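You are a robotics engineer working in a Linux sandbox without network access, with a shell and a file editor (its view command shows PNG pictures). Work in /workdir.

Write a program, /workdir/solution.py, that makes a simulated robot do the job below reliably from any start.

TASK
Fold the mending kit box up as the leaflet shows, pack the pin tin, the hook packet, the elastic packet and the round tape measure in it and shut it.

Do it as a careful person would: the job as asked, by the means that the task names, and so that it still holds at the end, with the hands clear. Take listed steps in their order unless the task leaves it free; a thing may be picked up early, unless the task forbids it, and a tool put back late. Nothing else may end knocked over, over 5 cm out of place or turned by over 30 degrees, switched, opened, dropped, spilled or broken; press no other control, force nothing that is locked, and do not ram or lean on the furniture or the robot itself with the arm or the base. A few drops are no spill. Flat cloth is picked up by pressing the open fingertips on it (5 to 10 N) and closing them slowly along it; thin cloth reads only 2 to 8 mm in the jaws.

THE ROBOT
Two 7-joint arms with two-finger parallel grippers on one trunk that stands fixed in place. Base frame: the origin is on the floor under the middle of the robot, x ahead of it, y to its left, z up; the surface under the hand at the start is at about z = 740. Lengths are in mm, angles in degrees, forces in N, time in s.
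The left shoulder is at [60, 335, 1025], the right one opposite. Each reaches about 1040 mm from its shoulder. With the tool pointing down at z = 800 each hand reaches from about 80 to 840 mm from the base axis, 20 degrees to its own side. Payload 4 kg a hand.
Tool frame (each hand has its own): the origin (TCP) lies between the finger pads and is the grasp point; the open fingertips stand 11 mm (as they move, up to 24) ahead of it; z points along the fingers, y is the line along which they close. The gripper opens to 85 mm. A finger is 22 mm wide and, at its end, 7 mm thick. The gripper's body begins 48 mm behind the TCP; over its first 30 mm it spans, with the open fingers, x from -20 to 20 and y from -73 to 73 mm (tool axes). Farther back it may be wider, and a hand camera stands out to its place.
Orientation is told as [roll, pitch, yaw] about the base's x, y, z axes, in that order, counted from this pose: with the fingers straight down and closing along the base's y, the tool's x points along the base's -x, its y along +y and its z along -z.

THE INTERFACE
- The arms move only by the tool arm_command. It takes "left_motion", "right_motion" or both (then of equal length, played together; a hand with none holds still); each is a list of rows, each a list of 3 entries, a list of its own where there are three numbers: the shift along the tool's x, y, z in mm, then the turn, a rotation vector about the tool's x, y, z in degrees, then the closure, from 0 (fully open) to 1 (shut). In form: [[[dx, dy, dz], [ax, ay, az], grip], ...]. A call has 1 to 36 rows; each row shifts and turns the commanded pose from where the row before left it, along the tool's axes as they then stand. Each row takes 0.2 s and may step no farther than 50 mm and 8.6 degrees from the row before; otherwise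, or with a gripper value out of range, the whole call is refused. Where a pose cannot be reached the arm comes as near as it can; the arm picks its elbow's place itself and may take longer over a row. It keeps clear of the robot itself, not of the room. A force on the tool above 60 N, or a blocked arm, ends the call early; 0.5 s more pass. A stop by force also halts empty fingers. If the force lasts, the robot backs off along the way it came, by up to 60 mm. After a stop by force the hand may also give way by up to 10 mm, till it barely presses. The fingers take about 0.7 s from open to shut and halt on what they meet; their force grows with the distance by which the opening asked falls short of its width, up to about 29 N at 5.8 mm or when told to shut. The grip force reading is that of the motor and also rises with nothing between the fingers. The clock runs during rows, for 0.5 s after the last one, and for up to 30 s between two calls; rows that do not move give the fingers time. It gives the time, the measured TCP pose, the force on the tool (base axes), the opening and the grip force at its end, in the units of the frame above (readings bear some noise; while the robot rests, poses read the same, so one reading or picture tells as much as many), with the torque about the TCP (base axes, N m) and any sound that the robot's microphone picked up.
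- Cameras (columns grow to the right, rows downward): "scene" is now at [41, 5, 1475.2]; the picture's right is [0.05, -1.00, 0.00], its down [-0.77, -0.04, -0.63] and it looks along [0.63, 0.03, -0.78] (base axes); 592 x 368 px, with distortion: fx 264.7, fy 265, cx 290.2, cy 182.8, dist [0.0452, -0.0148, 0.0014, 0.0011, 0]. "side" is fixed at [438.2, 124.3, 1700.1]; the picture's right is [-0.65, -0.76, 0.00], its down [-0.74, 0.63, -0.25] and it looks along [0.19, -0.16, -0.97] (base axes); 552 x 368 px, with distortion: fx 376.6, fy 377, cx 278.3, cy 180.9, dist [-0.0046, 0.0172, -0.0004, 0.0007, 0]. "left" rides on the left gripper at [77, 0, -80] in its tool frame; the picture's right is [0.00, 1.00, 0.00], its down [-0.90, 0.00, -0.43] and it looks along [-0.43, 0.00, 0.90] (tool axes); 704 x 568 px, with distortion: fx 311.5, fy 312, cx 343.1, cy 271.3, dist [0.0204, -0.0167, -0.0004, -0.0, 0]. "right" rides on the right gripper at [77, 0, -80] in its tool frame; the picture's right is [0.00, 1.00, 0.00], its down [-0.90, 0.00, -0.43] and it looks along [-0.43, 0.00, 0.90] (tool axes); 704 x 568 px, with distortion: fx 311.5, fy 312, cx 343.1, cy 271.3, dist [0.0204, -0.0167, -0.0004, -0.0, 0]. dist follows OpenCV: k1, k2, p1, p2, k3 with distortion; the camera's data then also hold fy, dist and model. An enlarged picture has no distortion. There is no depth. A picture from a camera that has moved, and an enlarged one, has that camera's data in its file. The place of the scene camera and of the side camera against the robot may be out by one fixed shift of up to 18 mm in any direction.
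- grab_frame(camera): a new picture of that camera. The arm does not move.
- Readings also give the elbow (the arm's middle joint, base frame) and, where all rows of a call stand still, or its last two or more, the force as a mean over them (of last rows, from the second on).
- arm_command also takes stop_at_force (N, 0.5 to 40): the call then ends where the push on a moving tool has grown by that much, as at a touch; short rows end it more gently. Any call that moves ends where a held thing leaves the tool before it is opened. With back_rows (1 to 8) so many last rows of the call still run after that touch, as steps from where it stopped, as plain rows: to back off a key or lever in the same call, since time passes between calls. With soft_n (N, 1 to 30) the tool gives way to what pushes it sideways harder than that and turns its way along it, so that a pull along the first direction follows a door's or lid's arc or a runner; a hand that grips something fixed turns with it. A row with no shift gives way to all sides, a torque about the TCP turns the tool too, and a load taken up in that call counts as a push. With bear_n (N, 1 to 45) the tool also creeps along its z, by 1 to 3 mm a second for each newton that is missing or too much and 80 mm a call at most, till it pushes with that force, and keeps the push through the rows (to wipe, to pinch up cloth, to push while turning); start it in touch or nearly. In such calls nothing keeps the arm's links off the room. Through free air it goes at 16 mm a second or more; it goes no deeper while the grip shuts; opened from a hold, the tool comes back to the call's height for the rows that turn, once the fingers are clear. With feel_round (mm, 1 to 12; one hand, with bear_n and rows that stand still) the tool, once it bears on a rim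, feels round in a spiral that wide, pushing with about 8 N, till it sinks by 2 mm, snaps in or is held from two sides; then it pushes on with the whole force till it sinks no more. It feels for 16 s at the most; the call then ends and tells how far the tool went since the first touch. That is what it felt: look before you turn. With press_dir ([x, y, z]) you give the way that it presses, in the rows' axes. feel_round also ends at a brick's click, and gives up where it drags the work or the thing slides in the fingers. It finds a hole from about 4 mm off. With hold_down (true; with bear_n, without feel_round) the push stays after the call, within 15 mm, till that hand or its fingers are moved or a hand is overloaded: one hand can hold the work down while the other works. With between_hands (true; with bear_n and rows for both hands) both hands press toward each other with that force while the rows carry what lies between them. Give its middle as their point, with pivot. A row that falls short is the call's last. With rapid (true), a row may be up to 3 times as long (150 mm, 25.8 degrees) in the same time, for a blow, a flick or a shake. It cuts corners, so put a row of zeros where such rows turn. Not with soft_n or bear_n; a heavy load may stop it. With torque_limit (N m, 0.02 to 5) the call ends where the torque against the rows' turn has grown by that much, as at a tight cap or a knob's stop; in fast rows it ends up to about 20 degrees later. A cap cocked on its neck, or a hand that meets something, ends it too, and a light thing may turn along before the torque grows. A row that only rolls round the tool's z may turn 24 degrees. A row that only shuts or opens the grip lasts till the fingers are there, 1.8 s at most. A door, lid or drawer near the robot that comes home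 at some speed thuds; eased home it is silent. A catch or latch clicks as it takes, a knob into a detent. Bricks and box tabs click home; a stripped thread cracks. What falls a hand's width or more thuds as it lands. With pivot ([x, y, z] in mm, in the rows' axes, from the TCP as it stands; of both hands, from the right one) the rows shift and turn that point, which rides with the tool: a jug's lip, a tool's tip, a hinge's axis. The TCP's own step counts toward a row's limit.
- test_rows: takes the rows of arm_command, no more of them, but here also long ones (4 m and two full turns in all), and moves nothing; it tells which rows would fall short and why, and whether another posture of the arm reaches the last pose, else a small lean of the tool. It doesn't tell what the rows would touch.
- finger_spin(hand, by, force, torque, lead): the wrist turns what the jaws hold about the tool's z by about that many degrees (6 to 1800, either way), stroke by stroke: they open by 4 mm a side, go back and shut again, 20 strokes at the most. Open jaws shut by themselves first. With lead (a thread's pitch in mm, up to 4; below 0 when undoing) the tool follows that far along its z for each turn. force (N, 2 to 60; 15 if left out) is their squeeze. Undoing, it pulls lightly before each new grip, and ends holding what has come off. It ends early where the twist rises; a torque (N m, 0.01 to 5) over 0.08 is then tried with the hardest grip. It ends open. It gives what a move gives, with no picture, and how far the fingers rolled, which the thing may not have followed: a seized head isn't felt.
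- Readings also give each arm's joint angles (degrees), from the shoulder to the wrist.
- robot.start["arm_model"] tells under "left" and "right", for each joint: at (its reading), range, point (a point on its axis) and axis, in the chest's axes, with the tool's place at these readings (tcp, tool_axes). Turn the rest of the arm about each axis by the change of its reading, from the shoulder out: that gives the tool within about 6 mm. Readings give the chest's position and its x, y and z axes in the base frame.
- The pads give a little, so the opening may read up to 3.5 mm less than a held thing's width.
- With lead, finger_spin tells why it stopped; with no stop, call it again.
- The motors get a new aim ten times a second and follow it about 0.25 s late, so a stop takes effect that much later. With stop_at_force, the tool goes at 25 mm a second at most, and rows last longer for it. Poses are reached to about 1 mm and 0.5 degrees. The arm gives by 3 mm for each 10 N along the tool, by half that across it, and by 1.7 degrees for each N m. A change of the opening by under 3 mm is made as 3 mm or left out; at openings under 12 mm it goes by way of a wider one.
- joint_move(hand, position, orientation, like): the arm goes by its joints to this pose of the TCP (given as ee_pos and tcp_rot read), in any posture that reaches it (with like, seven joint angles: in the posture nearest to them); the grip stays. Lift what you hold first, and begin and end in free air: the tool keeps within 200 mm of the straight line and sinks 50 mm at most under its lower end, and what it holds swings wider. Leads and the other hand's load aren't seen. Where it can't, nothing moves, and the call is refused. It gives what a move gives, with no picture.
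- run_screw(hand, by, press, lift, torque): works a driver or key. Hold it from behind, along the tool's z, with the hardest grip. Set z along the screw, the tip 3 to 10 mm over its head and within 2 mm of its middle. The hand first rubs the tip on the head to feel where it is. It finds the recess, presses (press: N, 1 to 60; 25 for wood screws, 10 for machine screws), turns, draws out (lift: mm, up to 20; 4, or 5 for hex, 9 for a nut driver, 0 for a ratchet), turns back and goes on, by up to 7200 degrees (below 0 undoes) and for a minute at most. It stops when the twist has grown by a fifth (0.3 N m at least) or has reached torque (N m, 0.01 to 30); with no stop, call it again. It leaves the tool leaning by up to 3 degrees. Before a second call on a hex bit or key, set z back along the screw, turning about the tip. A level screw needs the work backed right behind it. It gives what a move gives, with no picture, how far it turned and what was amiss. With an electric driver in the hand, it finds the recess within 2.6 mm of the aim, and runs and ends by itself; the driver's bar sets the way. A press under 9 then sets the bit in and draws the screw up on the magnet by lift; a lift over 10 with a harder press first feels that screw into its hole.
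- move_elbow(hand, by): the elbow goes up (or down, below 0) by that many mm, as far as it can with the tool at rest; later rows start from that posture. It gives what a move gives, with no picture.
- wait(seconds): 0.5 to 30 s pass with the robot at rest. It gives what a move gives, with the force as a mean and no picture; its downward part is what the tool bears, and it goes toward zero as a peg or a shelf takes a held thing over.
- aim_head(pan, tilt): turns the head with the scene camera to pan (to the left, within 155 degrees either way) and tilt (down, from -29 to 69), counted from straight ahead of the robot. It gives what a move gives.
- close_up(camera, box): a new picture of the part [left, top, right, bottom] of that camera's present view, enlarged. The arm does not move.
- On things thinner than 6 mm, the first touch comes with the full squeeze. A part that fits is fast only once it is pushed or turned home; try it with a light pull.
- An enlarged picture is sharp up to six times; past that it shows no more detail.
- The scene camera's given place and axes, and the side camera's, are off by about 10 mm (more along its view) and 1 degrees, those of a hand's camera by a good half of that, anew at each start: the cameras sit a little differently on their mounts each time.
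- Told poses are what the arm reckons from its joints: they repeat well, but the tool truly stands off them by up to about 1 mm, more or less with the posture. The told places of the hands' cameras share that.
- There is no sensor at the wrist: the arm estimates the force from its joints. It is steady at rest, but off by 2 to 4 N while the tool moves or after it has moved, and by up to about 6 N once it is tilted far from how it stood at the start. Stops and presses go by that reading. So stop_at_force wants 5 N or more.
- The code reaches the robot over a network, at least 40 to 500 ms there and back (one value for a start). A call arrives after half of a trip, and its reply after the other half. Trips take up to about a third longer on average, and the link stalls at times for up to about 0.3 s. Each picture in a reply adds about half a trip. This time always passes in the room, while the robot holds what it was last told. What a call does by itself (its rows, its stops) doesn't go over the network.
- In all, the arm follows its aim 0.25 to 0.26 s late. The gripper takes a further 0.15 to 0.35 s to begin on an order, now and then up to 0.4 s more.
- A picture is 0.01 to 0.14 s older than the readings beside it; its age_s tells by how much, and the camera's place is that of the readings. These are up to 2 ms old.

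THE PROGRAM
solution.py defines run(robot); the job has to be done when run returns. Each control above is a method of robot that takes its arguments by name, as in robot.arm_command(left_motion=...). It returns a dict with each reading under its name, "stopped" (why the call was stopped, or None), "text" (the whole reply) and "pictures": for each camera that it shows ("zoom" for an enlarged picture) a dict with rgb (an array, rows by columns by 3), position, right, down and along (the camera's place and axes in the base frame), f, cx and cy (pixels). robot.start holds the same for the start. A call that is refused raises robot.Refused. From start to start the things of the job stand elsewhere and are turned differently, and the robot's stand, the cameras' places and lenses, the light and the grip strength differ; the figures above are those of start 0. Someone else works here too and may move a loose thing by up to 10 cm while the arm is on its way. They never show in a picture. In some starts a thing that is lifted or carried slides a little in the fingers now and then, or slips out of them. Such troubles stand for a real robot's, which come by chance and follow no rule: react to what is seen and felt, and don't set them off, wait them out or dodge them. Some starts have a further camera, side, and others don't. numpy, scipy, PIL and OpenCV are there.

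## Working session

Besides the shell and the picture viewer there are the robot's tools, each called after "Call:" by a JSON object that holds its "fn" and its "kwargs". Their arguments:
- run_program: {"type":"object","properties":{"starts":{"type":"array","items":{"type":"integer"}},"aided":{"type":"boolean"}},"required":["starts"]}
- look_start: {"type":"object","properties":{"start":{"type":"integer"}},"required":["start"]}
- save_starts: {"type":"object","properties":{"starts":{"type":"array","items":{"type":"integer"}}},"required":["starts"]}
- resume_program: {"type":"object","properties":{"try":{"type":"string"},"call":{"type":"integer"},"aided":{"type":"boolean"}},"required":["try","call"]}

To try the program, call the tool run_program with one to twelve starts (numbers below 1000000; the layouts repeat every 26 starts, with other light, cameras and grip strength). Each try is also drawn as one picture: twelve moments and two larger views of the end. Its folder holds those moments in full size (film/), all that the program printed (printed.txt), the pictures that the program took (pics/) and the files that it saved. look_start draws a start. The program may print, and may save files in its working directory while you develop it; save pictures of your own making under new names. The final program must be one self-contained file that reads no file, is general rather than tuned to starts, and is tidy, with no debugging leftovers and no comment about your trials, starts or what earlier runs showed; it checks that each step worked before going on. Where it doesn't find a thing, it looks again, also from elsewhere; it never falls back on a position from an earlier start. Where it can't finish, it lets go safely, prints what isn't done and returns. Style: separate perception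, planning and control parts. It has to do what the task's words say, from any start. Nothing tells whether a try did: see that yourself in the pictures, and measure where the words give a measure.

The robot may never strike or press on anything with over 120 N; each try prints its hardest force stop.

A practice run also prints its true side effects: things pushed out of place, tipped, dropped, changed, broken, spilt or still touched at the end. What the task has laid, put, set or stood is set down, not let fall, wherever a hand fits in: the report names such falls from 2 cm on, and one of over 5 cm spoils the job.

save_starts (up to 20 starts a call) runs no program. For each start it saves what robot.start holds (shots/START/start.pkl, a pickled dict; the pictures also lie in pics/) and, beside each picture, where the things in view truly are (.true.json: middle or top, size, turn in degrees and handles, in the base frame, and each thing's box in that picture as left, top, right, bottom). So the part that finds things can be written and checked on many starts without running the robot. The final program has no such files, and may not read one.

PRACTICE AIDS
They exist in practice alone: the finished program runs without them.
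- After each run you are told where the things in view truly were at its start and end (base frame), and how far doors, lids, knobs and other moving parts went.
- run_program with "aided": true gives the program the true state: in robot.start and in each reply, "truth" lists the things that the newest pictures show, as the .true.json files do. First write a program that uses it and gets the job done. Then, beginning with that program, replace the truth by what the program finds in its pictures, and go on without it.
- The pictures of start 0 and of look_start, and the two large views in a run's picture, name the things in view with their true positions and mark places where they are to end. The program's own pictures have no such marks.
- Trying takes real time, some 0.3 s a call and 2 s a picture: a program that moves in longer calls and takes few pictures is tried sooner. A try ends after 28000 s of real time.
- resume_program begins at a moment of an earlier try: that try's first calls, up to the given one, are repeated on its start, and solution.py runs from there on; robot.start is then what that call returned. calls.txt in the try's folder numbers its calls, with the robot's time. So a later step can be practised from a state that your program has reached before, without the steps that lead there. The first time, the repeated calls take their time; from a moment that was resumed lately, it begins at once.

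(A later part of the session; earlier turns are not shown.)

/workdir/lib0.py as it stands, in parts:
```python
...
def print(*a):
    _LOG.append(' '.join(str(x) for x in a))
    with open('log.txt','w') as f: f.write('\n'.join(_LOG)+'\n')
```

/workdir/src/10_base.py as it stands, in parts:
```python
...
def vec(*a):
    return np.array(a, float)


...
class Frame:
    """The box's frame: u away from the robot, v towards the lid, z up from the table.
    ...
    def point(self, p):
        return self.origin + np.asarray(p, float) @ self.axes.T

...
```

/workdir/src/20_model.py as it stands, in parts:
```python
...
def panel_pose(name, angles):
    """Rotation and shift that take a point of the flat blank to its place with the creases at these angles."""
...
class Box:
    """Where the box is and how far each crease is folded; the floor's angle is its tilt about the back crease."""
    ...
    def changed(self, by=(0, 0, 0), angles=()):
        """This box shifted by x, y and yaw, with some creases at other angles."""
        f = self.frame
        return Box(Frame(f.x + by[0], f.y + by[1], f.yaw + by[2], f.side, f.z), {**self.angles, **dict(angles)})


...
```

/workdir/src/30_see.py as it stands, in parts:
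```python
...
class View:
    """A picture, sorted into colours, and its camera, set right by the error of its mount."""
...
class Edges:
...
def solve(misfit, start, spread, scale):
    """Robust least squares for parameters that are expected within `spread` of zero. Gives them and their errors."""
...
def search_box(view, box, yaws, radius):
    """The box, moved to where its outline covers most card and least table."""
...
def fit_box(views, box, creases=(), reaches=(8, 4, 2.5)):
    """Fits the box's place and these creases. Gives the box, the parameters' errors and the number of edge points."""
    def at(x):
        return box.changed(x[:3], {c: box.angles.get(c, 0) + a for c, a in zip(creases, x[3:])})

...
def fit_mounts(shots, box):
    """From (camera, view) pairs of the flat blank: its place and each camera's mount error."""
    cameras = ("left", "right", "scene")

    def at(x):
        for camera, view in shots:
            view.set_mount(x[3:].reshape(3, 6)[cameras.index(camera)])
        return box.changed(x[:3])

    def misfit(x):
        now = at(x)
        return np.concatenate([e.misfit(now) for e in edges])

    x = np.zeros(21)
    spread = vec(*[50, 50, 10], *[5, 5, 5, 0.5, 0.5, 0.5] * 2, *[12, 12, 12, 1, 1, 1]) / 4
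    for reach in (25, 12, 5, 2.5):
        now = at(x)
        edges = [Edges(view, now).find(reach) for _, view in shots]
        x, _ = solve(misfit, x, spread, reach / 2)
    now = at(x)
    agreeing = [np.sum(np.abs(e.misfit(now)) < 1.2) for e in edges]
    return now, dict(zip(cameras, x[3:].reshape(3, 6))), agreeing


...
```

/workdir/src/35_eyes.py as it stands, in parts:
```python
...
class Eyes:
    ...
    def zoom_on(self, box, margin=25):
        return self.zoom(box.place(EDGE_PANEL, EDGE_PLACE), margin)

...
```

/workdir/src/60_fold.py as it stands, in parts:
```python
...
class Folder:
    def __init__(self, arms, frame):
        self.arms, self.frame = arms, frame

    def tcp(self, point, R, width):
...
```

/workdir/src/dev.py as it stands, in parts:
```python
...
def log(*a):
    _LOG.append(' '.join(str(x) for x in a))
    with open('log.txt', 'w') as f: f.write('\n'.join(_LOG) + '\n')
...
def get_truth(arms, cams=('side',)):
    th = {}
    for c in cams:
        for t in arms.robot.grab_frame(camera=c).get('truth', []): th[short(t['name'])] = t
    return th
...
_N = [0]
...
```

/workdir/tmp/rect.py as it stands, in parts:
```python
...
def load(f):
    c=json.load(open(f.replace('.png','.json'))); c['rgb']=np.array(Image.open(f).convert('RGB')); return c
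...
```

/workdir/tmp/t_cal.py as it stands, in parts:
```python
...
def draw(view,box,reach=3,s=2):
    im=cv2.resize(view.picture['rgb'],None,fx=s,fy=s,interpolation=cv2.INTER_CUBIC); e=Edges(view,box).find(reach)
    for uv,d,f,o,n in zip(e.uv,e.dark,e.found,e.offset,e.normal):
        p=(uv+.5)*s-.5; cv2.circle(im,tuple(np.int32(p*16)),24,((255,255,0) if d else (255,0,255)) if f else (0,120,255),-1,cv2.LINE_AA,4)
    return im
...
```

```bash
cd /workdir && for s in 7 18 17 12; do echo == $s; grep -v '^t[0-9]' runs/034_start$s/log.txt | cut -c1-260; done
```

```text
== 7
cal 739.6876180926465 [np.int64(271), np.int64(90), np.int64(114), np.int64(185), np.int64(219), np.int64(148), np.int64(173), np.int64(212), np.int64(234)] {'left': [-0.8, 1.4, -4.9, 0.1, 0.1, 0.4], 'right': [4.5, 3.4, 7.3, -0.4, 0.2, 0.1], 'scene': [-4.3, 2.
   ERR [ 0.61 -0.02  0.07 -0.31] {}
place 547.0 441.0 [[ 952.          244.          739.68761809]
 [ 888.         -172.          739.68761809]]
survey {'pin tin': [774.0, -444.0, 0.0], 'hook packet': [849.0, -281.0, -8.0], 'elastic packet': [505.0, 395.0, -27.0], 'tape measure': [787.0, 262.0, 0.0]}
take pin tin [ 774.2 -443.9    0. ] [ 776.1 -447.2    0. ] 0.3 -75.0 -18 48.0
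take elastic packet [504.7 394.5 -27.1] [500.7 393.8 -31.1] 0.5 152.90167393695907 0 36.0
take hook packet [ 849.2 -281.1   -8.5] [ 851.8 -281.9  -12.2] 0.3 -188.47836256137214 18 38.0
take hook packet [ 851.8 -281.9  -12.2] [ 851.2 -282.9  -12.2] 0.4 -12.163139004077209 -28 38.0
take tape measure [786.8 262.2   0. ] [784.1 262.5   0. ] 0.2 120.0 18 50.0
survey {'pin tin': [718.0, -433.0, 0.0], 'hook packet': [683.0, -335.0, -10.0], 'elastic packet': [504.0, 433.0, -31.0], 'tape measure': [731.0, 320.0, 0.0]}
   ERR [ 0.61 -0.02  0.07 -0.31] {'pin ': [-1.6, 2.2], 'hook': [-0.6, 0.9], 'elas': [1.8, 0.2], 'tape': [2.3, 0.1]}
locate 0 [589.6  69.2  38.3] [0.11 0.12 0.04] 274
locate 0 [573.5  55.8  20.9] [0.11 0.12 0.04] 285
locate 0 [555.1  43.3   3.3] [0.12 0.12 0.04] 257
locate 0 [5.502e+02 4.360e+01 1.000e-01] [0.12 0.12 0.04] 240
locate 0 [549.   43.8  -0.7] [0.12 0.12 0.04] 238
   ERR [ 0.25 -0.12 -0.14 -0.31] {'pin ': [-1.6, 2.2], 'hook': [-0.6, 0.9], 'elas': [1.8, 0.2], 'tape': [2.3, 0.1]}
locate 0 [549.   43.9  -0.7] [0.12 0.13 0.04] 237
   ERR [ 0.2  -0.04 -0.15 -0.31] {'pin ': [-1.6, 2.2], 'hook': [-0.6, 0.9], 'elas': [1.8, 0.2], 'tape': [2.3, 0.1]}
== 18
cal 740.4454129824359 [np.int64(248), np.int64(89), np.int64(158), np.int64(179), np.int64(173), np.int64(128), np.int64(191), np.int64(184), np.int64(190)] {'left': [-3.2, 1.1, 6.3, -0.1, 0.5, 0.2], 'right': [2.5, 0.8, -0.1, -0.2, 0.7, 0.0], 'scene': [12.0, 8
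   ERR [-0.86 -0.78  0.27  0.45] {}
place 547.0 441.0 [[ 796.          316.          740.44541298]
 [ 816.         -104.          740.44541298]]
survey {'pin tin': [554.0, -249.0, 0.0], 'hook packet': [737.0, -200.0, -72.0], 'elastic packet': [629.0, 371.0, -23.0], 'tape measure': [523.0, 372.0, 0.0]}
take tape measure [523.1 371.7   0. ] [524.6 371.6   0. ] 0.4 90.0 0 50.0
take elastic packet [628.5 370.7 -23.4] [628.6 369.6 -26.1] 0.3 156.64143282210878 0 36.0
take pin tin [ 553.6 -249.1    0. ] [ 553. -250.    0.] 0.3 -105.0 0 48.0
take hook packet [ 737.3 -199.6  -71.8] [ 736.3 -200.6  -72.3] 0.3 -71.79328152807909 0 38.0
survey {'pin tin': [644.0, -290.0, 0.0], 'hook packet': [725.0, -363.0, -72.0], 'elastic packet': [648.0, 392.0, -22.0], 'tape measure': [498.0, 446.0, 0.0]}
   ERR [-0.86 -0.78  0.27  0.45] {'pin ': [0.2, 1.2], 'hook': [1.0, 1.7], 'elas': [-1.2, 0.3], 'tape': [-2.1, -3.0]}
locate 0 [601.9  19.6  33.9] [0.12 0.12 0.04] 250
locate 0 [566.  -35.5   9. ] [0.11 0.11 0.04] 262
locate 0 [551.8 -44.9   2.6] [0.12 0.11 0.04] 243
   ERR [-1.2  -0.08  0.11  0.45] {'pin ': [0.2, 1.2], 'hook': [1.0, 1.7], 'elas': [-1.2, 0.3], 'tape': [-2.1, -3.0]}
locate 0 [551.8 -44.9   2.6] [0.12 0.11 0.04] 241
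   ERR [-1.15 -0.11  0.16  0.45] {'pin ': [0.2, 1.2], 'hook': [1.0, 1.7], 'elas': [-1.2, 0.3], 'tape': [-2.1, -3.0]}
== 17
cal 740.1790497213483 [np.int64(307), np.int64(150), np.int64(189), np.int64(235), np.int64(285), np.int64(77), np.int64(131), np.int64(181), np.int64(250)] {'left': [4.0, 0.6, 3.7, -0.2, 0.1, 0.4], 'right': [-0.1, -3.1, -2.0, 0.1, 0.0, -0.1], 'scene': [-10.9,
   ERR [-0.61  0.9  -0.12  0.18] {}
place 570 491.0 [[968.         348.         740.17904972]
 [984.         -72.         740.17904972]]
survey {'pin tin': [568.0, -188.0, 0.0], 'hook packet': [672.0, -337.0, 28.0], 'elastic packet': [767.0, 427.0, 60.0], 'tape measure': [857.0, 335.0, 0.0]}
take elastic packet [766.5 426.8  60.1] [764.7 426.1  58.3] 0.4 60.060737980034645 -18 36.0
take tape measure [856.8 334.6   0. ] [855.5 334.    0. ] 0.2 150.0 28 50.0
take pin tin [ 568.3 -188.4    0. ] [ 568.  -192.2    0. ] 0.2 -105.0 0 48.0
survey {'pin tin': [567.0, -427.0, 0.0], 'hook packet': [673.0, -337.0, 27.0], 'elastic packet': [716.0, 448.0, 59.0], 'tape measure': [688.0, 550.0, 0.0]}
   ERR [-0.61  0.9  -0.12  0.18] {'pin ': [-0.0, 5.2], 'hook': [0.5, 3.6], 'elas': [-0.2, 0.3], 'tape': [-1.0, -0.6]}
locate 0 [646.4  77.2 -12.5] [0.1  0.12 0.04] 309
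locate 0 [595.9  -4.6  -3.5] [0.12 0.12 0.04] 255
locate 0 [573.2 -42.4   0.9] [0.12 0.14 0.05] 214
   ERR [-0.78  1.37  0.05  0.18] {'pin ': [-0.0, 5.2], 'hook': [0.5, 3.6], 'elas': [-0.2, 0.3], 'tape': [-1.0, -0.6]}
locate 0 [573.2 -42.4   0.9] [0.12 0.14 0.05] 222
   ERR [-0.82  1.39  0.04  0.18] {'pin ': [-0.0, 5.2], 'hook': [0.5, 3.6], 'elas': [-0.2, 0.3], 'tape': [-1.0, -0.6]}
== 12
cal 740.3958680184157 [np.int64(318), np.int64(19), np.int64(29), np.int64(17), np.int64(37), np.int64(14), np.int64(22), np.int64(20), np.int64(38)] {'left': [-3.4, -2.3, 5.5, -0.1, -0.4, -0.3], 'right': [0.1, 3.1, -2.1, -0.1, -0.1, 0.1], 'scene': [4.0, 24.1,
cal 740.3958680184157 [np.int64(316), np.int64(20), np.int64(26), np.int64(15), np.int64(35), np.int64(14), np.int64(22), np.int64(19), np.int64(35)] {'left': [-3.2, -2.2, 5.6, -0.1, -0.4, -0.3], 'right': [-0.0, 3.3, -2.4, -0.1, -0.1, 0.1], 'scene': [3.9, 24.0
cal 740.3958680184157 [np.int64(316), np.int64(20), np.int64(28), np.int64(14), np.int64(36), np.int64(14), np.int64(22), np.int64(20), np.int64(37)] {'left': [-3.3, -2.2, 5.7, -0.1, -0.4, -0.3], 'right': [-0.2, 3.3, -2.0, -0.1, -0.0, 0.1], 'scene': [3.9, 23.7
```

```bash
cd /workdir && ls runs/034_start12/ runs/034_start12/pics | head -70; cat tmp/t_cal.py; cat tmp/mont.py
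```

```text
runs/034_start12/:
calls.txt
d001_scene.pkl
d002_scene.pkl
d003_zoom.pkl
d004_scene.pkl
d005_zoom.pkl
d006_zoom.pkl
d007_left.pkl
d008_left.pkl
d009_left.pkl
d010_left.pkl
d011_right.pkl
d012_right.pkl
d013_right.pkl
d014_right.pkl
d015_scene.pkl
d016_zoom.pkl
d017_zoom.pkl
d018_left.pkl
d019_left.pkl
d020_left.pkl
d021_left.pkl
d022_right.pkl
d023_right.pkl
d024_right.pkl
d025_right.pkl
d026_scene.pkl
d027_zoom.pkl
d028_zoom.pkl
d029_left.pkl
d030_left.pkl
d031_left.pkl
d032_left.pkl
d033_right.pkl
d034_right.pkl
d035_right.pkl
d036_right.pkl
film
film.png
log.txt
pics
printed.txt
solution.py

runs/034_start12/pics:
000_left.json
000_left.png
000_right.json
000_right.png
000_scene.json
000_scene.png
000_side.json
000_side.png
005_scene.json
005_scene.png
006_scene.json
006_scene.png
007_zoom.json
007_zoom.png
018_scene.json
018_scene.png
019_zoom.json
019_zoom.png
020_zoom.json
020_zoom.png
022_left.json
022_left.png
025_left.json
025_left.png
import sys,glob,pickle,time
src=''.join(open(f).read() for f in sorted(glob.glob('/workdir/src/[0-3]*.py'))+['/workdir/src/dev.py']); exec(src)
def draw(view,box,reach=3,s=2):
    im=cv2.resize(view.picture['rgb'],None,fx=s,fy=s,interpolation=cv2.INTER_CUBIC); e=Edges(view,box).find(reach)
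    for uv,d,f,o,n in zip(e.uv,e.dark,e.found,e.offset,e.normal):
        p=(uv+.5)*s-.5; cv2.circle(im,tuple(np.int32(p*16)),24,((255,255,0) if d else (255,0,255)) if f else (0,120,255),-1,cv2.LINE_AA,4)
    return im
def loadrun(d):
    out={}
    for f in sorted(glob.glob(d+'/d*.pkl')):
        out.setdefault(f.split('_')[-1][:-4],pickle.load(open(f,'rb')))
    return out
if __name__=='__main__':
  RES=[]
  for d in sys.argv[1:]:
    D=loadrun(d); t0=time.time()
    th={short(t['name']):t for k,r in D.items() if k.startswith('cal') or k=='flat-full' for t in r['truth']}; tf=true_frame(th)
    v=View(D['flat-full']['pictures']['scene'])
    b=search_box(v,Box(Frame(600,0,0,1,740.)),np.arange(-180,180,4),300); f=b.frame
    b=Box(Frame(f.x,f.y,wrap(f.yaw,180),1 if abs(f.yaw)<90 else -1,740.))
    shots=[('scene',View(D['flat']['pictures']['zoom']))]+[(h,View(D[f'cal{h}{i}']['pictures'][h])) for h in('left','right') for i in range(4)]
    t1=time.time(); bb,m,ag=fit_mounts(shots,b); f=bb.frame
    print(d,'coarse',np.round([b.frame.x-tf.x,b.frame.y-tf.y,b.frame.yaw-tf.yaw],1),'fine',np.round([f.x-tf.x,f.y-tf.y,f.yaw-tf.yaw,f.z-740],2),[int(a) for a in ag],round(t1-t0,1),round(time.time()-t1,1))
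    for k in m: print('  ',k,m[k].round(2))
    for c,v in shots:
        e=Edges(v,bb).find(3); RES+=[(p,*pl[:2],o) for p,pl,o in zip(e.panel[e.found],e.place[e.found],e.offset[e.found])]
    print('  rms',[float(np.sqrt(np.mean(Edges(v,bb).find(3).misfit(bb)**2)).round(2)) for c,v in shots])
  pickle.dump(RES,open('/workdir/tmp/res.pkl','wb'))
  from PIL import Image
  Image.fromarray(draw(shots[1][1],bb)).save('/workdir/tmp/a.png')
import sys
from PIL import Image, ImageDraw
# usage: mont.py out cols width files...
out,cols,w=sys.argv[1],int(sys.argv[2]),int(sys.argv[3]); fs=sys.argv[4:]
ims=[Image.open(f).convert('RGB') for f in fs]
ims=[i.resize((w,int(i.height*w/i.width)),Image.LANCZOS) for i in ims]
h=max(i.height for i in ims); rows=(len(ims)+cols-1)//cols
W=Image.new('RGB',(w*cols,h*rows))
for k,(i,f) in enumerate(zip(ims,fs)):
    ImageDraw.Draw(i).text((3,3),f.split('/')[-1][:-4],fill=(255,255,0)); W.paste(i,((k%cols)*w,(k//cols)*h))
W.save(out)
```

```bash
cd /workdir && P=runs/034_start12/pics; python3 tmp/mont.py tmp/a.png 3 440 $P/020_zoom.png $P/022_left.png $P/025_left.png $(ls $P/*_right.png | sed -n 2,4p)
```

```text
(no output)
```

View /workdir/tmp/a.png

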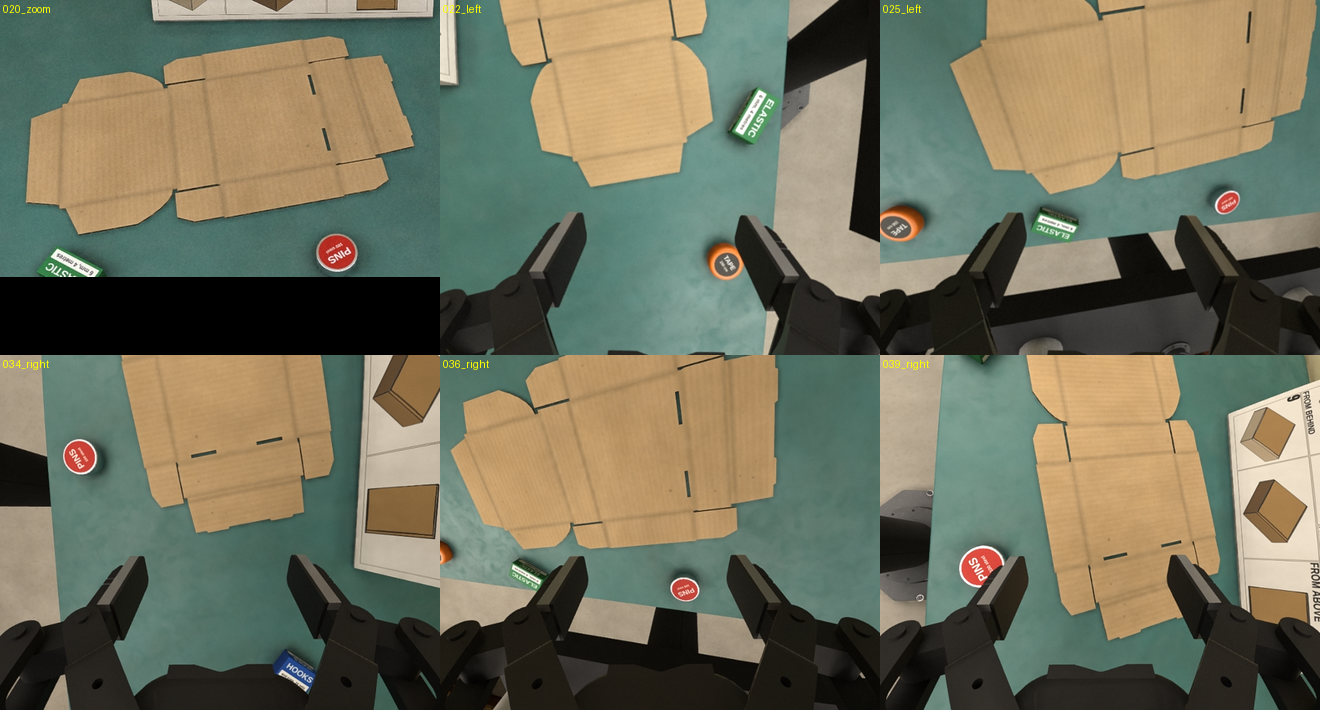

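```bash
cd /workdir && cat > tmp/t12.py <<'E'
exec(open('/workdir/tmp/t_cal.py').read().split("if __name__")[0])
from PIL import Image
d='/workdir/runs/034_start12'
L=lambda n: pickle.load(open(glob.glob(d+'/d%03d_*'%n)[0],'rb'))['pictures']
shots=[('scene',View(L(6)['zoom']))]+[('left',View(L(n)['left'])) for n in range(7,11)]+[('right',View(L(n)['right'])) for n in range(11,15)]
box=Box(Frame(604,60,10,1,740.))
bb,m,ag=fit_mounts(shots,box); print(vars(bb.frame),m,ag)
for c,v in shots: print({k:round(float(x.mean()),2) for k,x in v.mask.items()})
Image.fromarray(np.hstack([draw(shots[1][1],bb,s=1),draw(shots[6][1],bb,s=1)])).save('/workdir/tmp/a.png')
E
python3 tmp/t12.py
```

```text
{'x': np.float64(603.8736564430785), 'y': np.float64(62.197195970656416), 'yaw': np.float64(10.332100276928662), 'side': 1, 'z': 740.0, 'axes': array([[ 0.98378471, -0.17935341,  0.        ],
       [ 0.17935341,  0.98378471,  0.        ],
       [ 0.        ,  0.        ,  1.        ]]), 'origin': array([603.87365644,  62.19719597, 740.        ]), 'lid_hand': 'left', 'front_hand': 'right'} {'left': array([-1.82122584, -2.8443966 ,  5.2513724 , -0.24810258, -0.46074824,
       -0.60313956]), 'right': array([ 0.36578363,  5.10047183, -1.98001773,  0.37866204, -0.28708488,
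        0.55955592]), 'scene': array([ 0.55902919, -2.26144481, -5.79083009,  0.20784462,  0.0545206 ,
        0.12843543])} [np.int64(28), np.int64(140), np.int64(123), np.int64(225), np.int64(289), np.int64(87), np.int64(151), np.int64(182), np.int64(250)]
{'table': 0.48, 'card': 0.45, 'shaded card': 0.0, 'grey': 0.06, 'wood': 0.0, 'cane': 0.0, 'pin tin': 0.01, 'hook packet': 0.0, 'elastic packet': 0.0, 'tape measure': 0.0}
{'table': 0.46, 'card': 0.19, 'shaded card': 0.0, 'grey': 0.34, 'wood': 0.0, 'cane': 0.0, 'pin tin': 0.0, 'hook packet': 0.0, 'elastic packet': 0.0, 'tape measure': 0.0}
{'table': 0.29, 'card': 0.37, 'shaded card': 0.0, 'grey': 0.34, 'wood': 0.0, 'cane': 0.0, 'pin tin': 0.0, 'hook packet': 0.0, 'elastic packet': 0.0, 'tape measure': 0.0}
{'table': 0.31, 'card': 0.4, 'shaded card': 0.0, 'grey': 0.29, 'wood': 0.0, 'cane': 0.0, 'pin tin': 0.0, 'hook packet': 0.0, 'elastic packet': 0.0, 'tape measure': 0.0}
{'table': 0.41, 'card': 0.34, 'shaded card': 0.0, 'grey': 0.24, 'wood': 0.0, 'cane': 0.0, 'pin tin': 0.0, 'hook packet': 0.0, 'elastic packet': 0.0, 'tape measure': 0.0}
{'table': 0.38, 'card': 0.23, 'shaded card': 0.0, 'grey': 0.38, 'wood': 0.0, 'cane': 0.0, 'pin tin': 0.0, 'hook packet': 0.0, 'elastic packet': 0.0, 'tape measure': 0.0}
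{'table': 0.33, 'card': 0.37, 'shaded card': 0.0, 'grey': 0.29, 'wood': 0.0, 'cane': 0.0, 'pin tin': 0.0, 'hook packet': 0.0, 'elastic packet': 0.0, 'tape measure': 0.0}
{'table': 0.31, 'card': 0.29, 'shaded card': 0.0, 'grey': 0.39, 'wood': 0.0, 'cane': 0.0, 'pin tin': 0.0, 'hook packet': 0.0, 'elastic packet': 0.0, 'tape measure': 0.0}
{'table': 0.38, 'card': 0.31, 'shaded card': 0.0, 'grey': 0.31, 'wood': 0.01, 'cane': 0.0, 'pin tin': 0.0, 'hook packet': 0.0, 'elastic packet': 0.0, 'tape measure': 0.0}
```

```bash
cd /workdir && python3 - <<'E'
s=open('src/30_see.py').read()
s=s.replace("""    x = np.zeros(21)
    spread""","""    at(np.zeros(21))
    rough = [search_box(view, box, (0,), 80).frame.origin for camera, view in shots if camera != "scene"]
    shift = np.median(rough, axis=0) - box.frame.origin
    x = np.r_[shift, np.zeros(12), dict(shots)["scene"].axes @ shift, np.zeros(3)]
    spread""")
s=s.replace("for reach in (25, 12, 5, 2.5):","for reach in (20, 12, 5, 2.5):")
open('src/30_see.py','w').write(s)
E
cat > tmp/t12.py <<'E'
exec(open('/workdir/tmp/t_cal.py').read().split("if __name__")[0])
for st,true in ((12,(604,60,10,1)),(7,(589,69,38,-1)),(18,(604,21,34,1)),(17,(646,76,-12,1))):
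    d='/workdir/runs/034_start%d'%st
    L=lambda n: pickle.load(open(glob.glob(d+'/d%03d_*'%n)[0],'rb'))['pictures']
    shots=[('scene',View(L(6)['zoom']))]+[('left',View(L(n)['left'])) for n in range(7,11)]+[('right',View(L(n)['right'])) for n in range(11,15)]
    box=search_box(shots[0][1],Box(Frame(*true,740.)),np.arange(-4,5),80); box=fit_box([shots[0][1]],box,reaches=(15,8,5))[0]
    print(st,box.frame.origin.round(1))
    bb,m,ag=fit_mounts(shots,box); print(bb.frame.origin.round(1),round(bb.frame.yaw,2),m['scene'].round(1),[int(a) for a in ag])
E
python3 tmp/t12.py
```

```text
12 [564.3  55.9 740. ]
[603.9  62.2 740. ] 10.36 [-6.3 -6.1 12.1  1.8  0.2  1. ] [311, 139, 122, 225, 288, 87, 153, 182, 250]
7 [568.9  65.3 740. ]
[589.5  69.1 740. ] 38.32 [-4.2  1.9 -2.   0.9 -0.2 -0.9] [271, 90, 110, 178, 218, 146, 172, 211, 233]
18 [627.3  29.  740. ]
[602.   19.4 740. ] 33.89 [12.1  8.8 -4.  -0.6 -0.1 -0.1] [248, 89, 157, 174, 179, 128, 190, 179, 187]
17 [672.   65.9 740. ]
[646.4  77.2 740. ] -12.53 [-10.8   6.   -9.1  -0.9  -0.   -0.1] [307, 150, 189, 237, 285, 77, 133, 183, 252]
```

```bash
cd /workdir && cat tmp/exp024.py; echo ------; cat tmp/exp031.py; echo -----; tail -25 runs/032*/solution.py; ls runs
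```

```text
SLOTS = {'pin tin': (-34, 35, 90, 48), 'hook packet': (-37, -30, 180, 38), 'elastic packet': (37, -30, 180, 36), 'round tape measure': (34, 35, 90, 50)}
def run(robot):
    arms = Arms(robot); th0 = get_truth(arms, ('side', 'scene')); f = true_frame(th0); k = Folder(arms, f)
    L, F = f.lid_hand, f.front_hand
    k.hold(F, 0, 165, tool(-90, -40))
    for s in (-1, 1):
        k.frame = true_frame(show_truth(arms))
        k.fold_flat_flap(L, (82 * s, 213), (s, 0), 41, tool(90, 35), 155)
    k.frame = true_frame(show_truth(arms))
    arms.move({L: [k.at((60, 330, 130), tool(180), OPEN)]}, free=True)
    k.fold_flat_flap(L, (0, 268.6), (0, 1), 40, tool(180), 177)
    arms.move({L: [k.at((0, 340, 130), tool(90, 60), 0)]}, free=True)
    arms.brace(F, 40, vec(0, 0, 0))
    arms.let_up(F, 100)
    arms.move({F: [k.at((0, -70, 120), tool(-180), 34)]}, free=True)
    k.frame = true_frame(show_truth(arms))
    k.grip_front(F)
    p0, R0, w = arms.shifted(F, 0)
    pivot = k.frame.point((0, -78, 0)); axis = k.frame.axes[:, 0] * k.frame.side
    def tilted(a):
        Q = turn(axis, a); return pivot + Q @ (p0 - pivot) + UP * a * 0.1, Q @ R0, w
    arms.move({F: [tilted(a) for a in (4, 8, 12, 15)]})
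    R = tool(90, 60)
    arms.move({L: [k.at((0, 320, 12), R, 0), k.at((0, 250, 12), R, 0)]}, step=20, free=True)
    arms.move({F: [tilted(a) for a in (12, 8, 4, 0)]})
    def pose(b, l, r=240): return k.touching('lid', (0, r), {'back': b, 'lid': l}, tool(90, np.interp(b + l, [30, 100, 180], [60, 40, 30])))
    arms.move({L: [pose(b, b * .15) for b in np.r_[10:91:5]]}, step=15)
    arms.wait(3)
    show_truth(arms, ('scene',))
    arms.move({L: [pose(b, b * .15) for b in np.r_[85:34:-10]]}, step=20)
    show_truth(arms, ('scene',))
    k.let_go(F)
    park = {'left': (vec(500, 380, 1020), tool(90), OPEN), 'right': (vec(500, -330, 1020), tool(-90), OPEN)}
    arms.move({h: [arms.shifted(h, UP * 120), park[h]] for h in HANDS}, free=True)
    th = get_truth(arms, ('scene', 'side', 'left', 'right')); k.frame = f = true_frame(th)
    for name, (u, v, yaw, width) in SLOTS.items():
        t = th[name]; c = vec(*t['centre']); h = 'left' if c[1] > 0 else 'right'; sg = 1 if h == 'left' else -1
        y0 = sg * 90 if 'packet' not in name else sg * 120 + wrap(t['yaw'] - sg * 120, 180)
        z = 744 + tip_length(width); wide = min(OPEN, width + 26)
        arms.move({h: [(vec(c[0], c[1], 900), tool(y0), wide)]}, free=True)
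        arms.move({h: [(vec(c[0], c[1], z), tool(y0), wide)]}, step=25)
        arms.move({h: [arms.shifted(h, 0, width - 4)]}, still=3)
        R = tool(f.yaw + sg * yaw); p = f.point((u, v, z - 740 + 3))
        arms.move({h: [arms.shifted(h, UP * 130)]})
        if h == L: arms.move({h: [(vec(c[0], c[1], 1010), R, width - 4), (vec(p[0], p[1], 1010), R, width - 4)]})
        arms.move({h: [(p + UP * 130, R, width - 4)]}, free=True)
        arms.move({h: [(p + UP * 15, R, width - 4)]}, step=25)
        arms.move({h: [(p - UP * 0.5, R, width - 4)]}, step=6)
        arms.move({h: [arms.shifted(h, 0, width + 8)]}, still=2)
        arms.move({h: [arms.shifted(h, UP * 240), park[h]]}, free=True)
    k.frame = true_frame(show_truth(arms, ('scene', 'side')))
    snap(arms, f, centre=(0, 50, 60), half=230)
    RF = tool(-90, -40)
    def stop(gap, up=0): return k.tcp(fingertip_against(vec(0, -78 - gap, 42 + up), vec(0, -1, 0), RF), RF, 0)
    arms.move({F: [stop(25, 80), stop(25), stop(0.5)]}, step=25, free=True)
    p, R, _ = pose(40, 5)
    arms.move({L: [(p + f.axes[:, 1] * 60 + UP * 120, R, 0), (p + f.axes[:, 1] * 60, R, 0), (p, R, 0)]}, free=True)
    arms.move({L: [pose(b, b * .15) for b in np.r_[45:91:5]] + [pose(90, l) for l in np.r_[20:61:5]]}, step=15)
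    show_truth(arms, ('scene', 'side'))
    snap(arms, f, centre=(0, 0, 50), half=150)
    for l in (72, 80, 90, 93, 96):
        arms.move({L: [pose(90, l)]}, step=4)
        show_truth(arms, ('scene', 'side'))
    arms.wait(6)
    snap(arms, f, centre=(0, 0, 50), half=150)
    arms.move({L: [arms.shifted(L, UP * 90)]}, step=5)
    show_truth(arms, ('scene', 'side'))
    arms.wait(10)
    show_truth(arms, ('scene', 'side'))
    snap(arms, f, centre=(0, 0, 50), half=150)
------
def run(robot):
    arms = Arms(robot); f = Frame(573, 4, -6, 1, 740.); k = Folder(arms, f)
    L, F = f.lid_hand, f.front_hand
    k.set_level(F)
    arms.move({F: [k.at((0, -150, 160), tool(-180, -40), 0)]}, free=True)
    k.frame = true_frame(show_truth(arms, ('side', 'scene')))
    k.shut()
    show_truth(arms, ('scene', 'side'))
    arms.wait(25)
    show_truth(arms, ('scene', 'side'))
    snap(arms, f, centre=(0, 0, 50), half=150)
-----
        c = arms.robot.start['pictures'].get(cam) if 0 else arms.robot.grab_frame(camera=cam)['pictures'][cam]
        d = frame.point(centre) - np.array(c['position']); z = d @ c['along']
        x, y, r = c['cx'] + c['f'] * (d @ c['right']) / z, c['cy'] + c['f'] * (d @ c['down']) / z, c['f'] * half / z
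        arms.robot.close_up(camera=cam, box=[max(0, x - r), max(0, y - r * .62), x + r, y + r * .62])
def run(robot):
    arms = Arms(robot); f = true_frame(show_truth(arms, ('side', 'scene'))); k = Folder(arms, f)
    L, F = f.lid_hand, f.front_hand
    arms.follow({F: [arms.shifted(F, -f.axes[:, 1] * 40 + UP * 20)]}, step=8)
    arms.follow({L: [arms.shifted(L, UP * 3 + f.axes[:, 1] * 2, OPEN)]}, step=8)
    arms.follow({L: [arms.shifted(L, UP * 20 + f.axes[:, 1] * 8), arms.shifted(L, UP * 150 + f.axes[:, 1] * 100)]}, step=15)
    show_truth(arms, ('scene', 'side'))
    arms.wait(15)
    show_truth(arms, ('scene', 'side'))
    R = tool(-180, -20)
    arms.move({F: [k.at((0, -110, 130), R, 0), k.at((0, -50, 110), R, 0)]}, free=True)
    arms.move({F: [k.at((0, -50, 80), R, 0), k.at((0, -50, 40), R, 0)]}, step=5)
    show_truth(arms, ('scene', 'side'))
    arms.wait(5)
    arms.move({F: [k.at((0, -50, 60), R, 0)]}, step=6)
    arms.move({F: [k.at((0, -200, 200), R, 0)]}, step=30)
    for _ in range(3):
        show_truth(arms, ('scene', 'side'))
        arms.wait(25)
    show_truth(arms, ('scene', 'side'))
    snap(arms, f, centre=(0, 0, 50), half=150)
002_start0
003_start5
004_start5
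005_start5
006_start5
007_start5
008_start5
009_start5
010_start5
011_start5
012_start5
013_start5
014_start5
015_start19
016_start19
017_start19
018_start19
019_start19
020_start19
021_start19
022_start19
023_start19
024_start19
025_start19
026_start19
027_start19
028_start19
029_start19
030_start19
031_start19
032_start19
033_start18
033_start2
033_start7
034_start12
034_start17
034_start18
034_start7
```

```bash
cd /workdir && for r in 020 021 022 027 028; do echo "--- $r"; sed -n '/^def run(robot)/,$p' runs/${r}_start19/solution.py | cut -c1-200; done
```

```text
--- 020
def run(robot):
    arms = Arms(robot); f = true_frame(get_truth(arms, ('side', 'scene'))); k = Folder(arms, f)
    L, F = f.lid_hand, f.front_hand
    arms.move({L: [k.at((0, 60, 150), tool(90, 40), 0)], F: [k.at((0, -60, 150), tool(-90, -40), 0)]}, free=True)
    k.hold(L, 0, 60, tool(90, 40))
    for s in (-1, 1):
        k.fold_flat_flap(F, (86.5 * s, 12), (s, 0), 48.5, tool(-90, -40), 162)
        k.frame = true_frame(show_truth(arms))
    arms.move({F: [k.at((100, -110, 120), tool(-90), 44)]}, free=True)
    for s in (1, -1):
        k.fold_ear(F, 'front', s, 153)
        k.frame = true_frame(show_truth(arms))
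    arms.move({F: [k.at((0, -150, 120), tool(-180), OPEN)]}, free=True)
    arms.let_up(L)
    k.hold(L, 0, 30, tool(90, 40))
    k.frame = true_frame(show_truth(arms))
    k.raise_front(F)
    k.frame = true_frame(show_truth(arms))
    k.curl_inner(F)
    k.frame = true_frame(show_truth(arms))
    k.lock_front(F)
    arms.move({F: [arms.shifted(F, 0, 30)]})
    arms.move({F: [arms.shifted(F, UP * 80)]})
    show_truth(arms)
    snap(arms, f)
--- 021
def run(robot):
    arms = Arms(robot); f = true_frame(get_truth(arms, ('side', 'scene'))); k = Folder(arms, f)
    L, F = f.lid_hand, f.front_hand
    pose = k.pad((0, -76.5), (0, -1), tool(-180))
    arms.move({F: [pose(0.5, 25, 0, 38)]}, still=3)
    arms.move({F: [pose(0.5, 5, 0, 38)]}, step=5)
    show_truth(arms)
    for w in (30, 24, 18, 12):
        arms.move({F: [pose(0.5, 5, 0, w)]}, still=3)
        show_truth(arms)
    p, R, _ = pose(1.5, 5, 0, 10)
    arms.move({F: [(p, R, 0)]}, still=3)
    show_truth(arms)
    snap(arms, f, centre=(0, -70, 20), half=90, cams=(L,))
    for z in (3, 6, 9, 12):
        arms.move({F: [(p + UP * z, R, 0)]})
        show_truth(arms)
    log(arms.reading['text'])
    arms.move({F: [arms.shifted(F, 0, 30)]})
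    show_truth(arms)
    snap(arms, f, centre=(0, -70, 20), half=90, cams=(L,))
--- 022
def run(robot):
    arms = Arms(robot); f = true_frame(get_truth(arms, ('side', 'scene'))); k = Folder(arms, f)
    L, F = f.lid_hand, f.front_hand
    arms.move({F: [arms.shifted(F, UP * 70)]}, free=True)
    arms.move({F: [arms.shifted(F, 0, 0)]})
    for z in (54, 48, 42, 36, 54):
        arms.move({F: [k.at((0, -71, z), tool(-180), 0)]}, step=5)
        show_truth(arms)
    arms.move({F: [arms.shifted(F, UP * 25)]}, free=True)
    k.grip_front(F)
    arms.let_up(L, 110)
    k.frame = true_frame(show_truth(arms))
    for s in (1, -1):
        k.fold_ear(L, 'back', s, 150)
        show_truth(arms)
    k.let_go(F)
    k.frame = true_frame(show_truth(arms))
    arms.move({L: [k.at((-130, 260, 130), tool(90, 40), OPEN)], F: [k.at((0, -40, 130), tool(-90, -40), 0)]}, free=True)
    k.hold(F, 0, 165, tool(-90, -40))
    for s in (-1, 1):
        k.fold_flat_flap(L, (82 * s, 213), (s, 0), 41, tool(90, 40), 152)
        k.frame = true_frame(show_truth(arms))
    arms.move({L: [k.at((60, 330, 130), tool(180), OPEN)]}, free=True)
    k.fold_flat_flap(L, (0, 268.6), (0, 1), 40, tool(180), 165)
    show_truth(arms)
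    arms.let_up(F, 100)
    show_truth(arms)
    snap(arms, f, centre=(0, 100, 20), half=230)
--- 027
def run(robot):
    arms = Arms(robot); th0 = get_truth(arms, ('side', 'scene')); f = true_frame(th0); k = Folder(arms, f)
    L, F = f.lid_hand, f.front_hand
    arms.move({F: [k.at((0, -70, 120), tool(-180), 34)]}, free=True)
    k.raise_back()
    k.frame = true_frame(show_truth(arms, ('side', 'scene')))
    k.lay_lid_back(F)
    snap(arms, f, centre=(0, 80, 50), half=260)
    def lidframe():
        th = show_truth(arms, ('side', 'scene'))
        return true_frame({n: t for n, t in th.items() if n in FLAT or n == 'back wall'} | {'box': dict(th['box'], pivot=None)} if 0 else {n: t for n, t in th.items() if n in FLAT or n == 'back wall'}
    for s in (-1, 1):
        k.frame = lidframe()
        k.fold_flat_flap(L, (82 * s, 213), (s, 0), 41, tool(90, 35), 158)
    k.frame = lidframe()
    arms.move({L: [k.at((60, 330, 130), tool(180), OPEN)]}, free=True)
    k.fold_flat_flap(L, (0, 268.6), (0, 1), 40, tool(180), 97, dwell=2)
    arms.move({L: [k.at((0, 380, 200), tool(180, 40), OPEN)]}, free=True)
    k.release_lid(F)
    k.frame = true_frame(show_truth(arms, ('side', 'scene')))
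    snap(arms, f, centre=(0, 80, 50), half=260)
    k.shut()
    show_truth(arms, ('scene', 'side'))
    arms.wait(20)
    show_truth(arms, ('scene', 'side'))
    snap(arms, f, centre=(0, 0, 50), half=150)
--- 028
def run(robot):
    arms = Arms(robot); f = Frame(573, 4, -6, 1, 740.); k = Folder(arms, f)
    L, F = f.lid_hand, f.front_hand
    k.set_level(F)
    arms.move({F: [k.at((0, -150, 160), tool(-180, -40), 0)]}, free=True)
    k.frame = true_frame(show_truth(arms, ('side', 'scene')))
    k.shut()
    show_truth(arms, ('scene', 'side'))
    arms.wait(25)
    show_truth(arms, ('scene', 'side'))
    snap(arms, f, centre=(0, 0, 50), half=150)
```

```bash
cd /workdir && python3 - <<'E'
import pickle,glob,json
d=pickle.load(open('runs/034_start18/d004_scene.pkl','rb'))
for t in d['truth'][:9]: print({k:v for k,v in t.items() if k not in('box','boxes')})
print([t['name'] for t in d['truth']])
E
grep '^t[0-9]' runs/034_start18/log.txt | sed -n '1,12p;60,75p' | cut -c1-200
```

```text
{'name': 'mending kit box', 'centre': [603.0, 20.0, 742.0], 'size': [173.0, 153.0, 3.0], 'yaw': 33.0, 'tilt': 0, 'foot_top_z': [740.0, 743.0]}
{'name': 'pin tin', 'centre': [554.0, -251.0, 749.0], 'size': [48.0, 48.0, 18.0], 'yaw': -57.0, 'tilt': 0, 'foot_top_z': [740.0, 758.0]}
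{'name': 'mending kit box inside', 'top': [602.0, 21.0, 743.0], 'size': [146.0, 116.0], 'yaw': 33.0}
{'name': 'hook packet', 'centre': [737.0, -201.0, 749.0], 'size': [56.0, 38.0, 18.0], 'yaw': -72.0, 'tilt': 0, 'foot_top_z': [740.0, 758.0]}
{'name': 'elastic packet', 'centre': [629.0, 371.0, 749.0], 'size': [66.0, 36.0, 18.0], 'yaw': 154.0, 'tilt': 0, 'foot_top_z': [740.0, 758.0]}
{'name': 'round tape measure', 'centre': [525.0, 374.0, 749.0], 'size': [50.0, 50.0, 18.0], 'yaw': 179.0, 'tilt': 0, 'foot_top_z': [740.0, 758.0]}
{'name': 'mending kit box lid flap', 'centre': [443.0, 261.0, 741.0], 'handles': [[436.0, 271.0, 741.0]], 'moves': 'turns', 'axis': [0.83, 0.55, 0.0], 'pivot': [454.0, 244.0, 741.0], 'now': 0.0, 'shut_open': [90.0, 0.0]}
{'name': 'mending kit box right lid wing', 'centre': [576.0, 242.0, 742.0], 'handles': [[582.0, 260.0, 742.0]], 'moves': 'turns', 'axis': [0.55, -0.83, 0.0], 'pivot': [562.0, 230.0, 741.0], 'now': 0.0, 'shut_open': [90.0, 0.0]}
{'name': 'mending kit box lid', 'centre': [494.0, 184.0, 741.0], 'moves': 'turns', 'axis': [0.83, 0.55, 0.0], 'pivot': [533.0, 125.0, 741.0], 'now': 0.0, 'shut_open': [90.0, 0.0]}
['mending kit box', 'pin tin', 'mending kit box inside', 'hook packet', 'elastic packet', 'round tape measure', 'mending kit box lid flap', 'mending kit box right lid wing', 'mending kit box lid', 'mending kit box left lid wing']
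t11 r [629,43,920] e[-1.0,1.6,0.6] F[-1,-4,0] w0  
t12 r [631,41,800] e[0.9,-0.4,0.5] F[-1,-4,0] w0  
t15 r [631,41,770] e[0.7,-0.9,30.6] F[-2,-3,3] w0 stopped in row 10 (right hand): the force on the tool changed by as much as was asked; the commanded pose now lies on the row's line, as far along as 
t16 r [631,41,769] e[0.1,0.1,3.8] F[-3,-5,8] w0  
t16 r [631,41,769] e[1.0,1.5,6.3] F[-3,-4,10] w0  
t17 r [631,41,769] e[1.8,2.8,7.6] F[-1,-3,11] w0  
t18 r [631,41,769] e[2.2,3.6,8.0] F[2,0,10] w0  
t19 r [629,38,791] e[-0.0,0.8,0.1] F[-4,-1,-1] w0  
t24 r [398,-470,1011] e[-2.1,0.5,0.6] F[-3,0,1] w85  
t26 l [493,308,927] e[0.2,0.0,-0.1] F[-1,2,0] w85  
t30 l [518,192,938] e[-0.3,-0.2,0.1] F[0,0,-1] w85  
t34 l [575,147,906] e[-0.1,-0.3,-0.0] F[0,2,1] w85  
t126 l [400,469,1010] e[-0.1,-0.6,-0.1] F[0,-1,-1] w85 r [400,-470,1011] e[-0.3,0.1,0.6] F[0,-1,2] w85  
t130 l [484,277,839] e[0.3,-0.3,-0.2] F[0,0,1] w0 r [676,-102,840] e[0.4,-0.7,0.8] F[0,-1,-2] w0  
t132 l [484,277,777] e[0.7,-0.4,-0.4] F[-2,-1,0] w0 r [677,-102,778] e[1.0,-0.6,0.6] F[-2,-2,0] w0  
t133 l [484,277,769] e[0.1,-0.5,6.6] F[-3,0,16] w0 r [677,-102,769] e[0.8,-0.6,6.8] F[-6,-3,9] w0  
t136 l [574,248,769] e[-0.6,1.4,6.8] F[-5,3,14] w0 r [561,-186,769] e[3.8,0.6,7.0] F[4,1,7] w0  
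t138 l [574,248,770] e[-0.2,-0.1,0.4] F[0,0,1] w0 r [562,-186,770] e[0.4,0.2,0.8] F[-1,0,0] w0  
t139 l [574,298,830] e[0.2,0.0,0.5] F[1,0,-1] w0 r [561,-236,829] e[0.0,-0.3,0.4] F[-4,0,-2] w0  
t140 l [523,242,839] e[0.4,0.1,-0.1] F[-3,0,1] w0 r [589,-179,840] e[0.5,0.3,0.8] F[-3,-5,-1] w0  
t141 l [523,242,777] e[0.7,0.1,-0.4] F[-2,1,1] w0 r [589,-179,778] e[0.6,-0.1,0.6] F[-2,-2,0] w0  
t143 l [522,242,769] e[-0.2,0.1,6.7] F[-4,2,15] w0 r [589,-180,769] e[1.0,-0.3,6.6] F[-3,-5,9] w0  
t146 l [540,236,769] e[-1.3,0.7,6.8] F[-7,3,14] w0 r [552,-191,769] e[5.2,0.2,6.6] F[4,-1,9] w0  
t147 l [541,235,770] e[0.5,-0.2,0.5] F[0,0,0] w0 r [552,-192,770] e[0.2,-0.3,1.1] F[-1,0,-2] w0  
t148 l [540,286,830] e[0.4,0.3,0.3] F[1,1,-2] w0 r [553,-241,830] e[1.0,0.2,1.1] F[-3,-1,-1] w0  
t152 l [400,470,1010] e[0.1,-0.2,0.4] F[1,-2,0] w85 r [402,-470,1010] e[1.5,-0.3,-0.2] F[-2,0,1] w85  
```

```bash
cd /workdir && cat >> src/dev.py <<'E'
TNAME = {'front wall': 'front', 'wall top': 'rim', 'inner wall': 'inner', 'back wall': 'back', 'lid': 'lid', 'lid flap': 'flap'}
def crease_of(n, side):
    if n in TNAME: return TNAME[n]
    w = n.split(' ', 1)
    if w[0] in ('left', 'right'): return (w[1].replace('lid ', ''), (-1 if w[0] == 'left' else 1) * side)
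TPIV = {'front': (0, -76.5), 'rim': (0, -125.4), 'inner': (0, -132.2), 'back': (0, 76.6), 'lid': (0, 125.6), 'flap': (0, 268.6)}
def true_box(th, prior):
    side = prior.frame.side; ang = dict(prior.angles)
    for n, t in th.items():
        if 'now' in t: ang[crease_of(n, side)] = t['now']
    if 'box' in th: ang['floor'] = th['box'].get('tilt', 0)
    P, Q = [], []
    for n, t in th.items():
        c = crease_of(n, side) if 'now' in t else None
        if c in TPIV or (c and c[0] in ('side', 'wing')):
            uv = TPIV.get(c) or ((86.5 * c[1], 0) if c[0] == 'side' else (82 * c[1], 197.4))
            R, tt = panel_pose(c, ang); P.append(R @ vec(*uv, 1.5) + tt); Q.append(t['pivot'])
    if 'box' in th:
        R, tt = panel_pose('floor', ang); P.append(R @ vec(0, 0, 1.5) + tt); Q.append(th['box']['centre'])
    b0 = Box(Frame(prior.frame.x, prior.frame.y, prior.frame.yaw, side, 740.), ang)
    if len(P) < 2: return b0
    P, Q = np.array(P), np.array(Q)
    x, _ = solve(lambda x: (b0.changed(x).frame.point(P) - Q)[:, :2].ravel(), np.zeros(3), [200, 200, 60], 50)
    x, _ = solve(lambda x: (b0.changed(x).frame.point(P) - Q)[:, :2].ravel(), x, [200, 200, 60], 2)
    return b0.changed(x)
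def nice(box):
    f = box.frame
    nm = lambda c: c if isinstance(c, str) else ''.join(w[0] for w in c[0].split()) + '-+'[c[1] > 0]
    return f"({f.x:.1f},{f.y:.1f},{f.yaw:.1f}) " + ' '.join(f"{nm(c)}={a:.0f}" for c, a in box.angles.items() if abs(a) > 1.5)
def tlook(k, label, picture=True):
    b = k.bench
    th = get_truth(k.arms, ('scene',))
    try: th.update(get_truth(k.arms, ('side',)))
    except Exception: pass
    b.box = true_box(th, b.box); log('   LOOK', label, nice(b.box))
    if picture:
        v = b.eyes.zoom_on(b.box)
        f = b.box.frame
        _pk.dump(dict(picture=v.picture, mount=b.eyes.mounts['scene'], frame=(f.x, f.y, f.yaw, f.side, f.z), angles=b.box.angles, th=th, z=b.table.z), open('L%03d_%s.pkl' % (_N[0], label), 'wb'))
E
python3 - <<'E'
s=open('/workdir/src/60_fold.py').read()
s=s.replace("""    def __init__(self, arms, frame):
        self.arms, self.frame = arms, frame
""","""    def __init__(self, bench):
        self.bench, self.arms = bench, bench.arms

    @property
    def frame(self):
        return self.bench.box.frame
""")
import re
s=re.sub(r" *snap\(arms.*\n","",s)
s=re.sub(r"show_truth\((self\.)?arms[^\n]*","tlook(self, 'mid', False)",s)
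open('/workdir/src/60_fold.py','w').write(s)
E
grep -n tlook src/60_fold.py
```

```text
67:            tlook(self, 'mid', False)
81:        tlook(self, 'mid', False)
100:        tlook(self, 'mid', False)
114:        tlook(self, 'mid', False)
117:        tlook(self, 'mid', False)
131:        tlook(self, 'mid', False)
134:        tlook(self, 'mid', False)
137:        tlook(self, 'mid', False)
151:        tlook(self, 'mid', False)
187:        tlook(self, 'mid', False)
214:        tlook(self, 'mid', False)
251:        tlook(self, 'mid', False)
253:        tlook(self, 'mid', False)
257:        tlook(self, 'mid', False)
259:        tlook(self, 'mid', False)
261:        tlook(self, 'mid', False)
264:        tlook(self, 'mid', False)
266:        tlook(self, 'mid', False)
268:        tlook(self, 'mid', False)
270:        tlook(self, 'mid', False)
```

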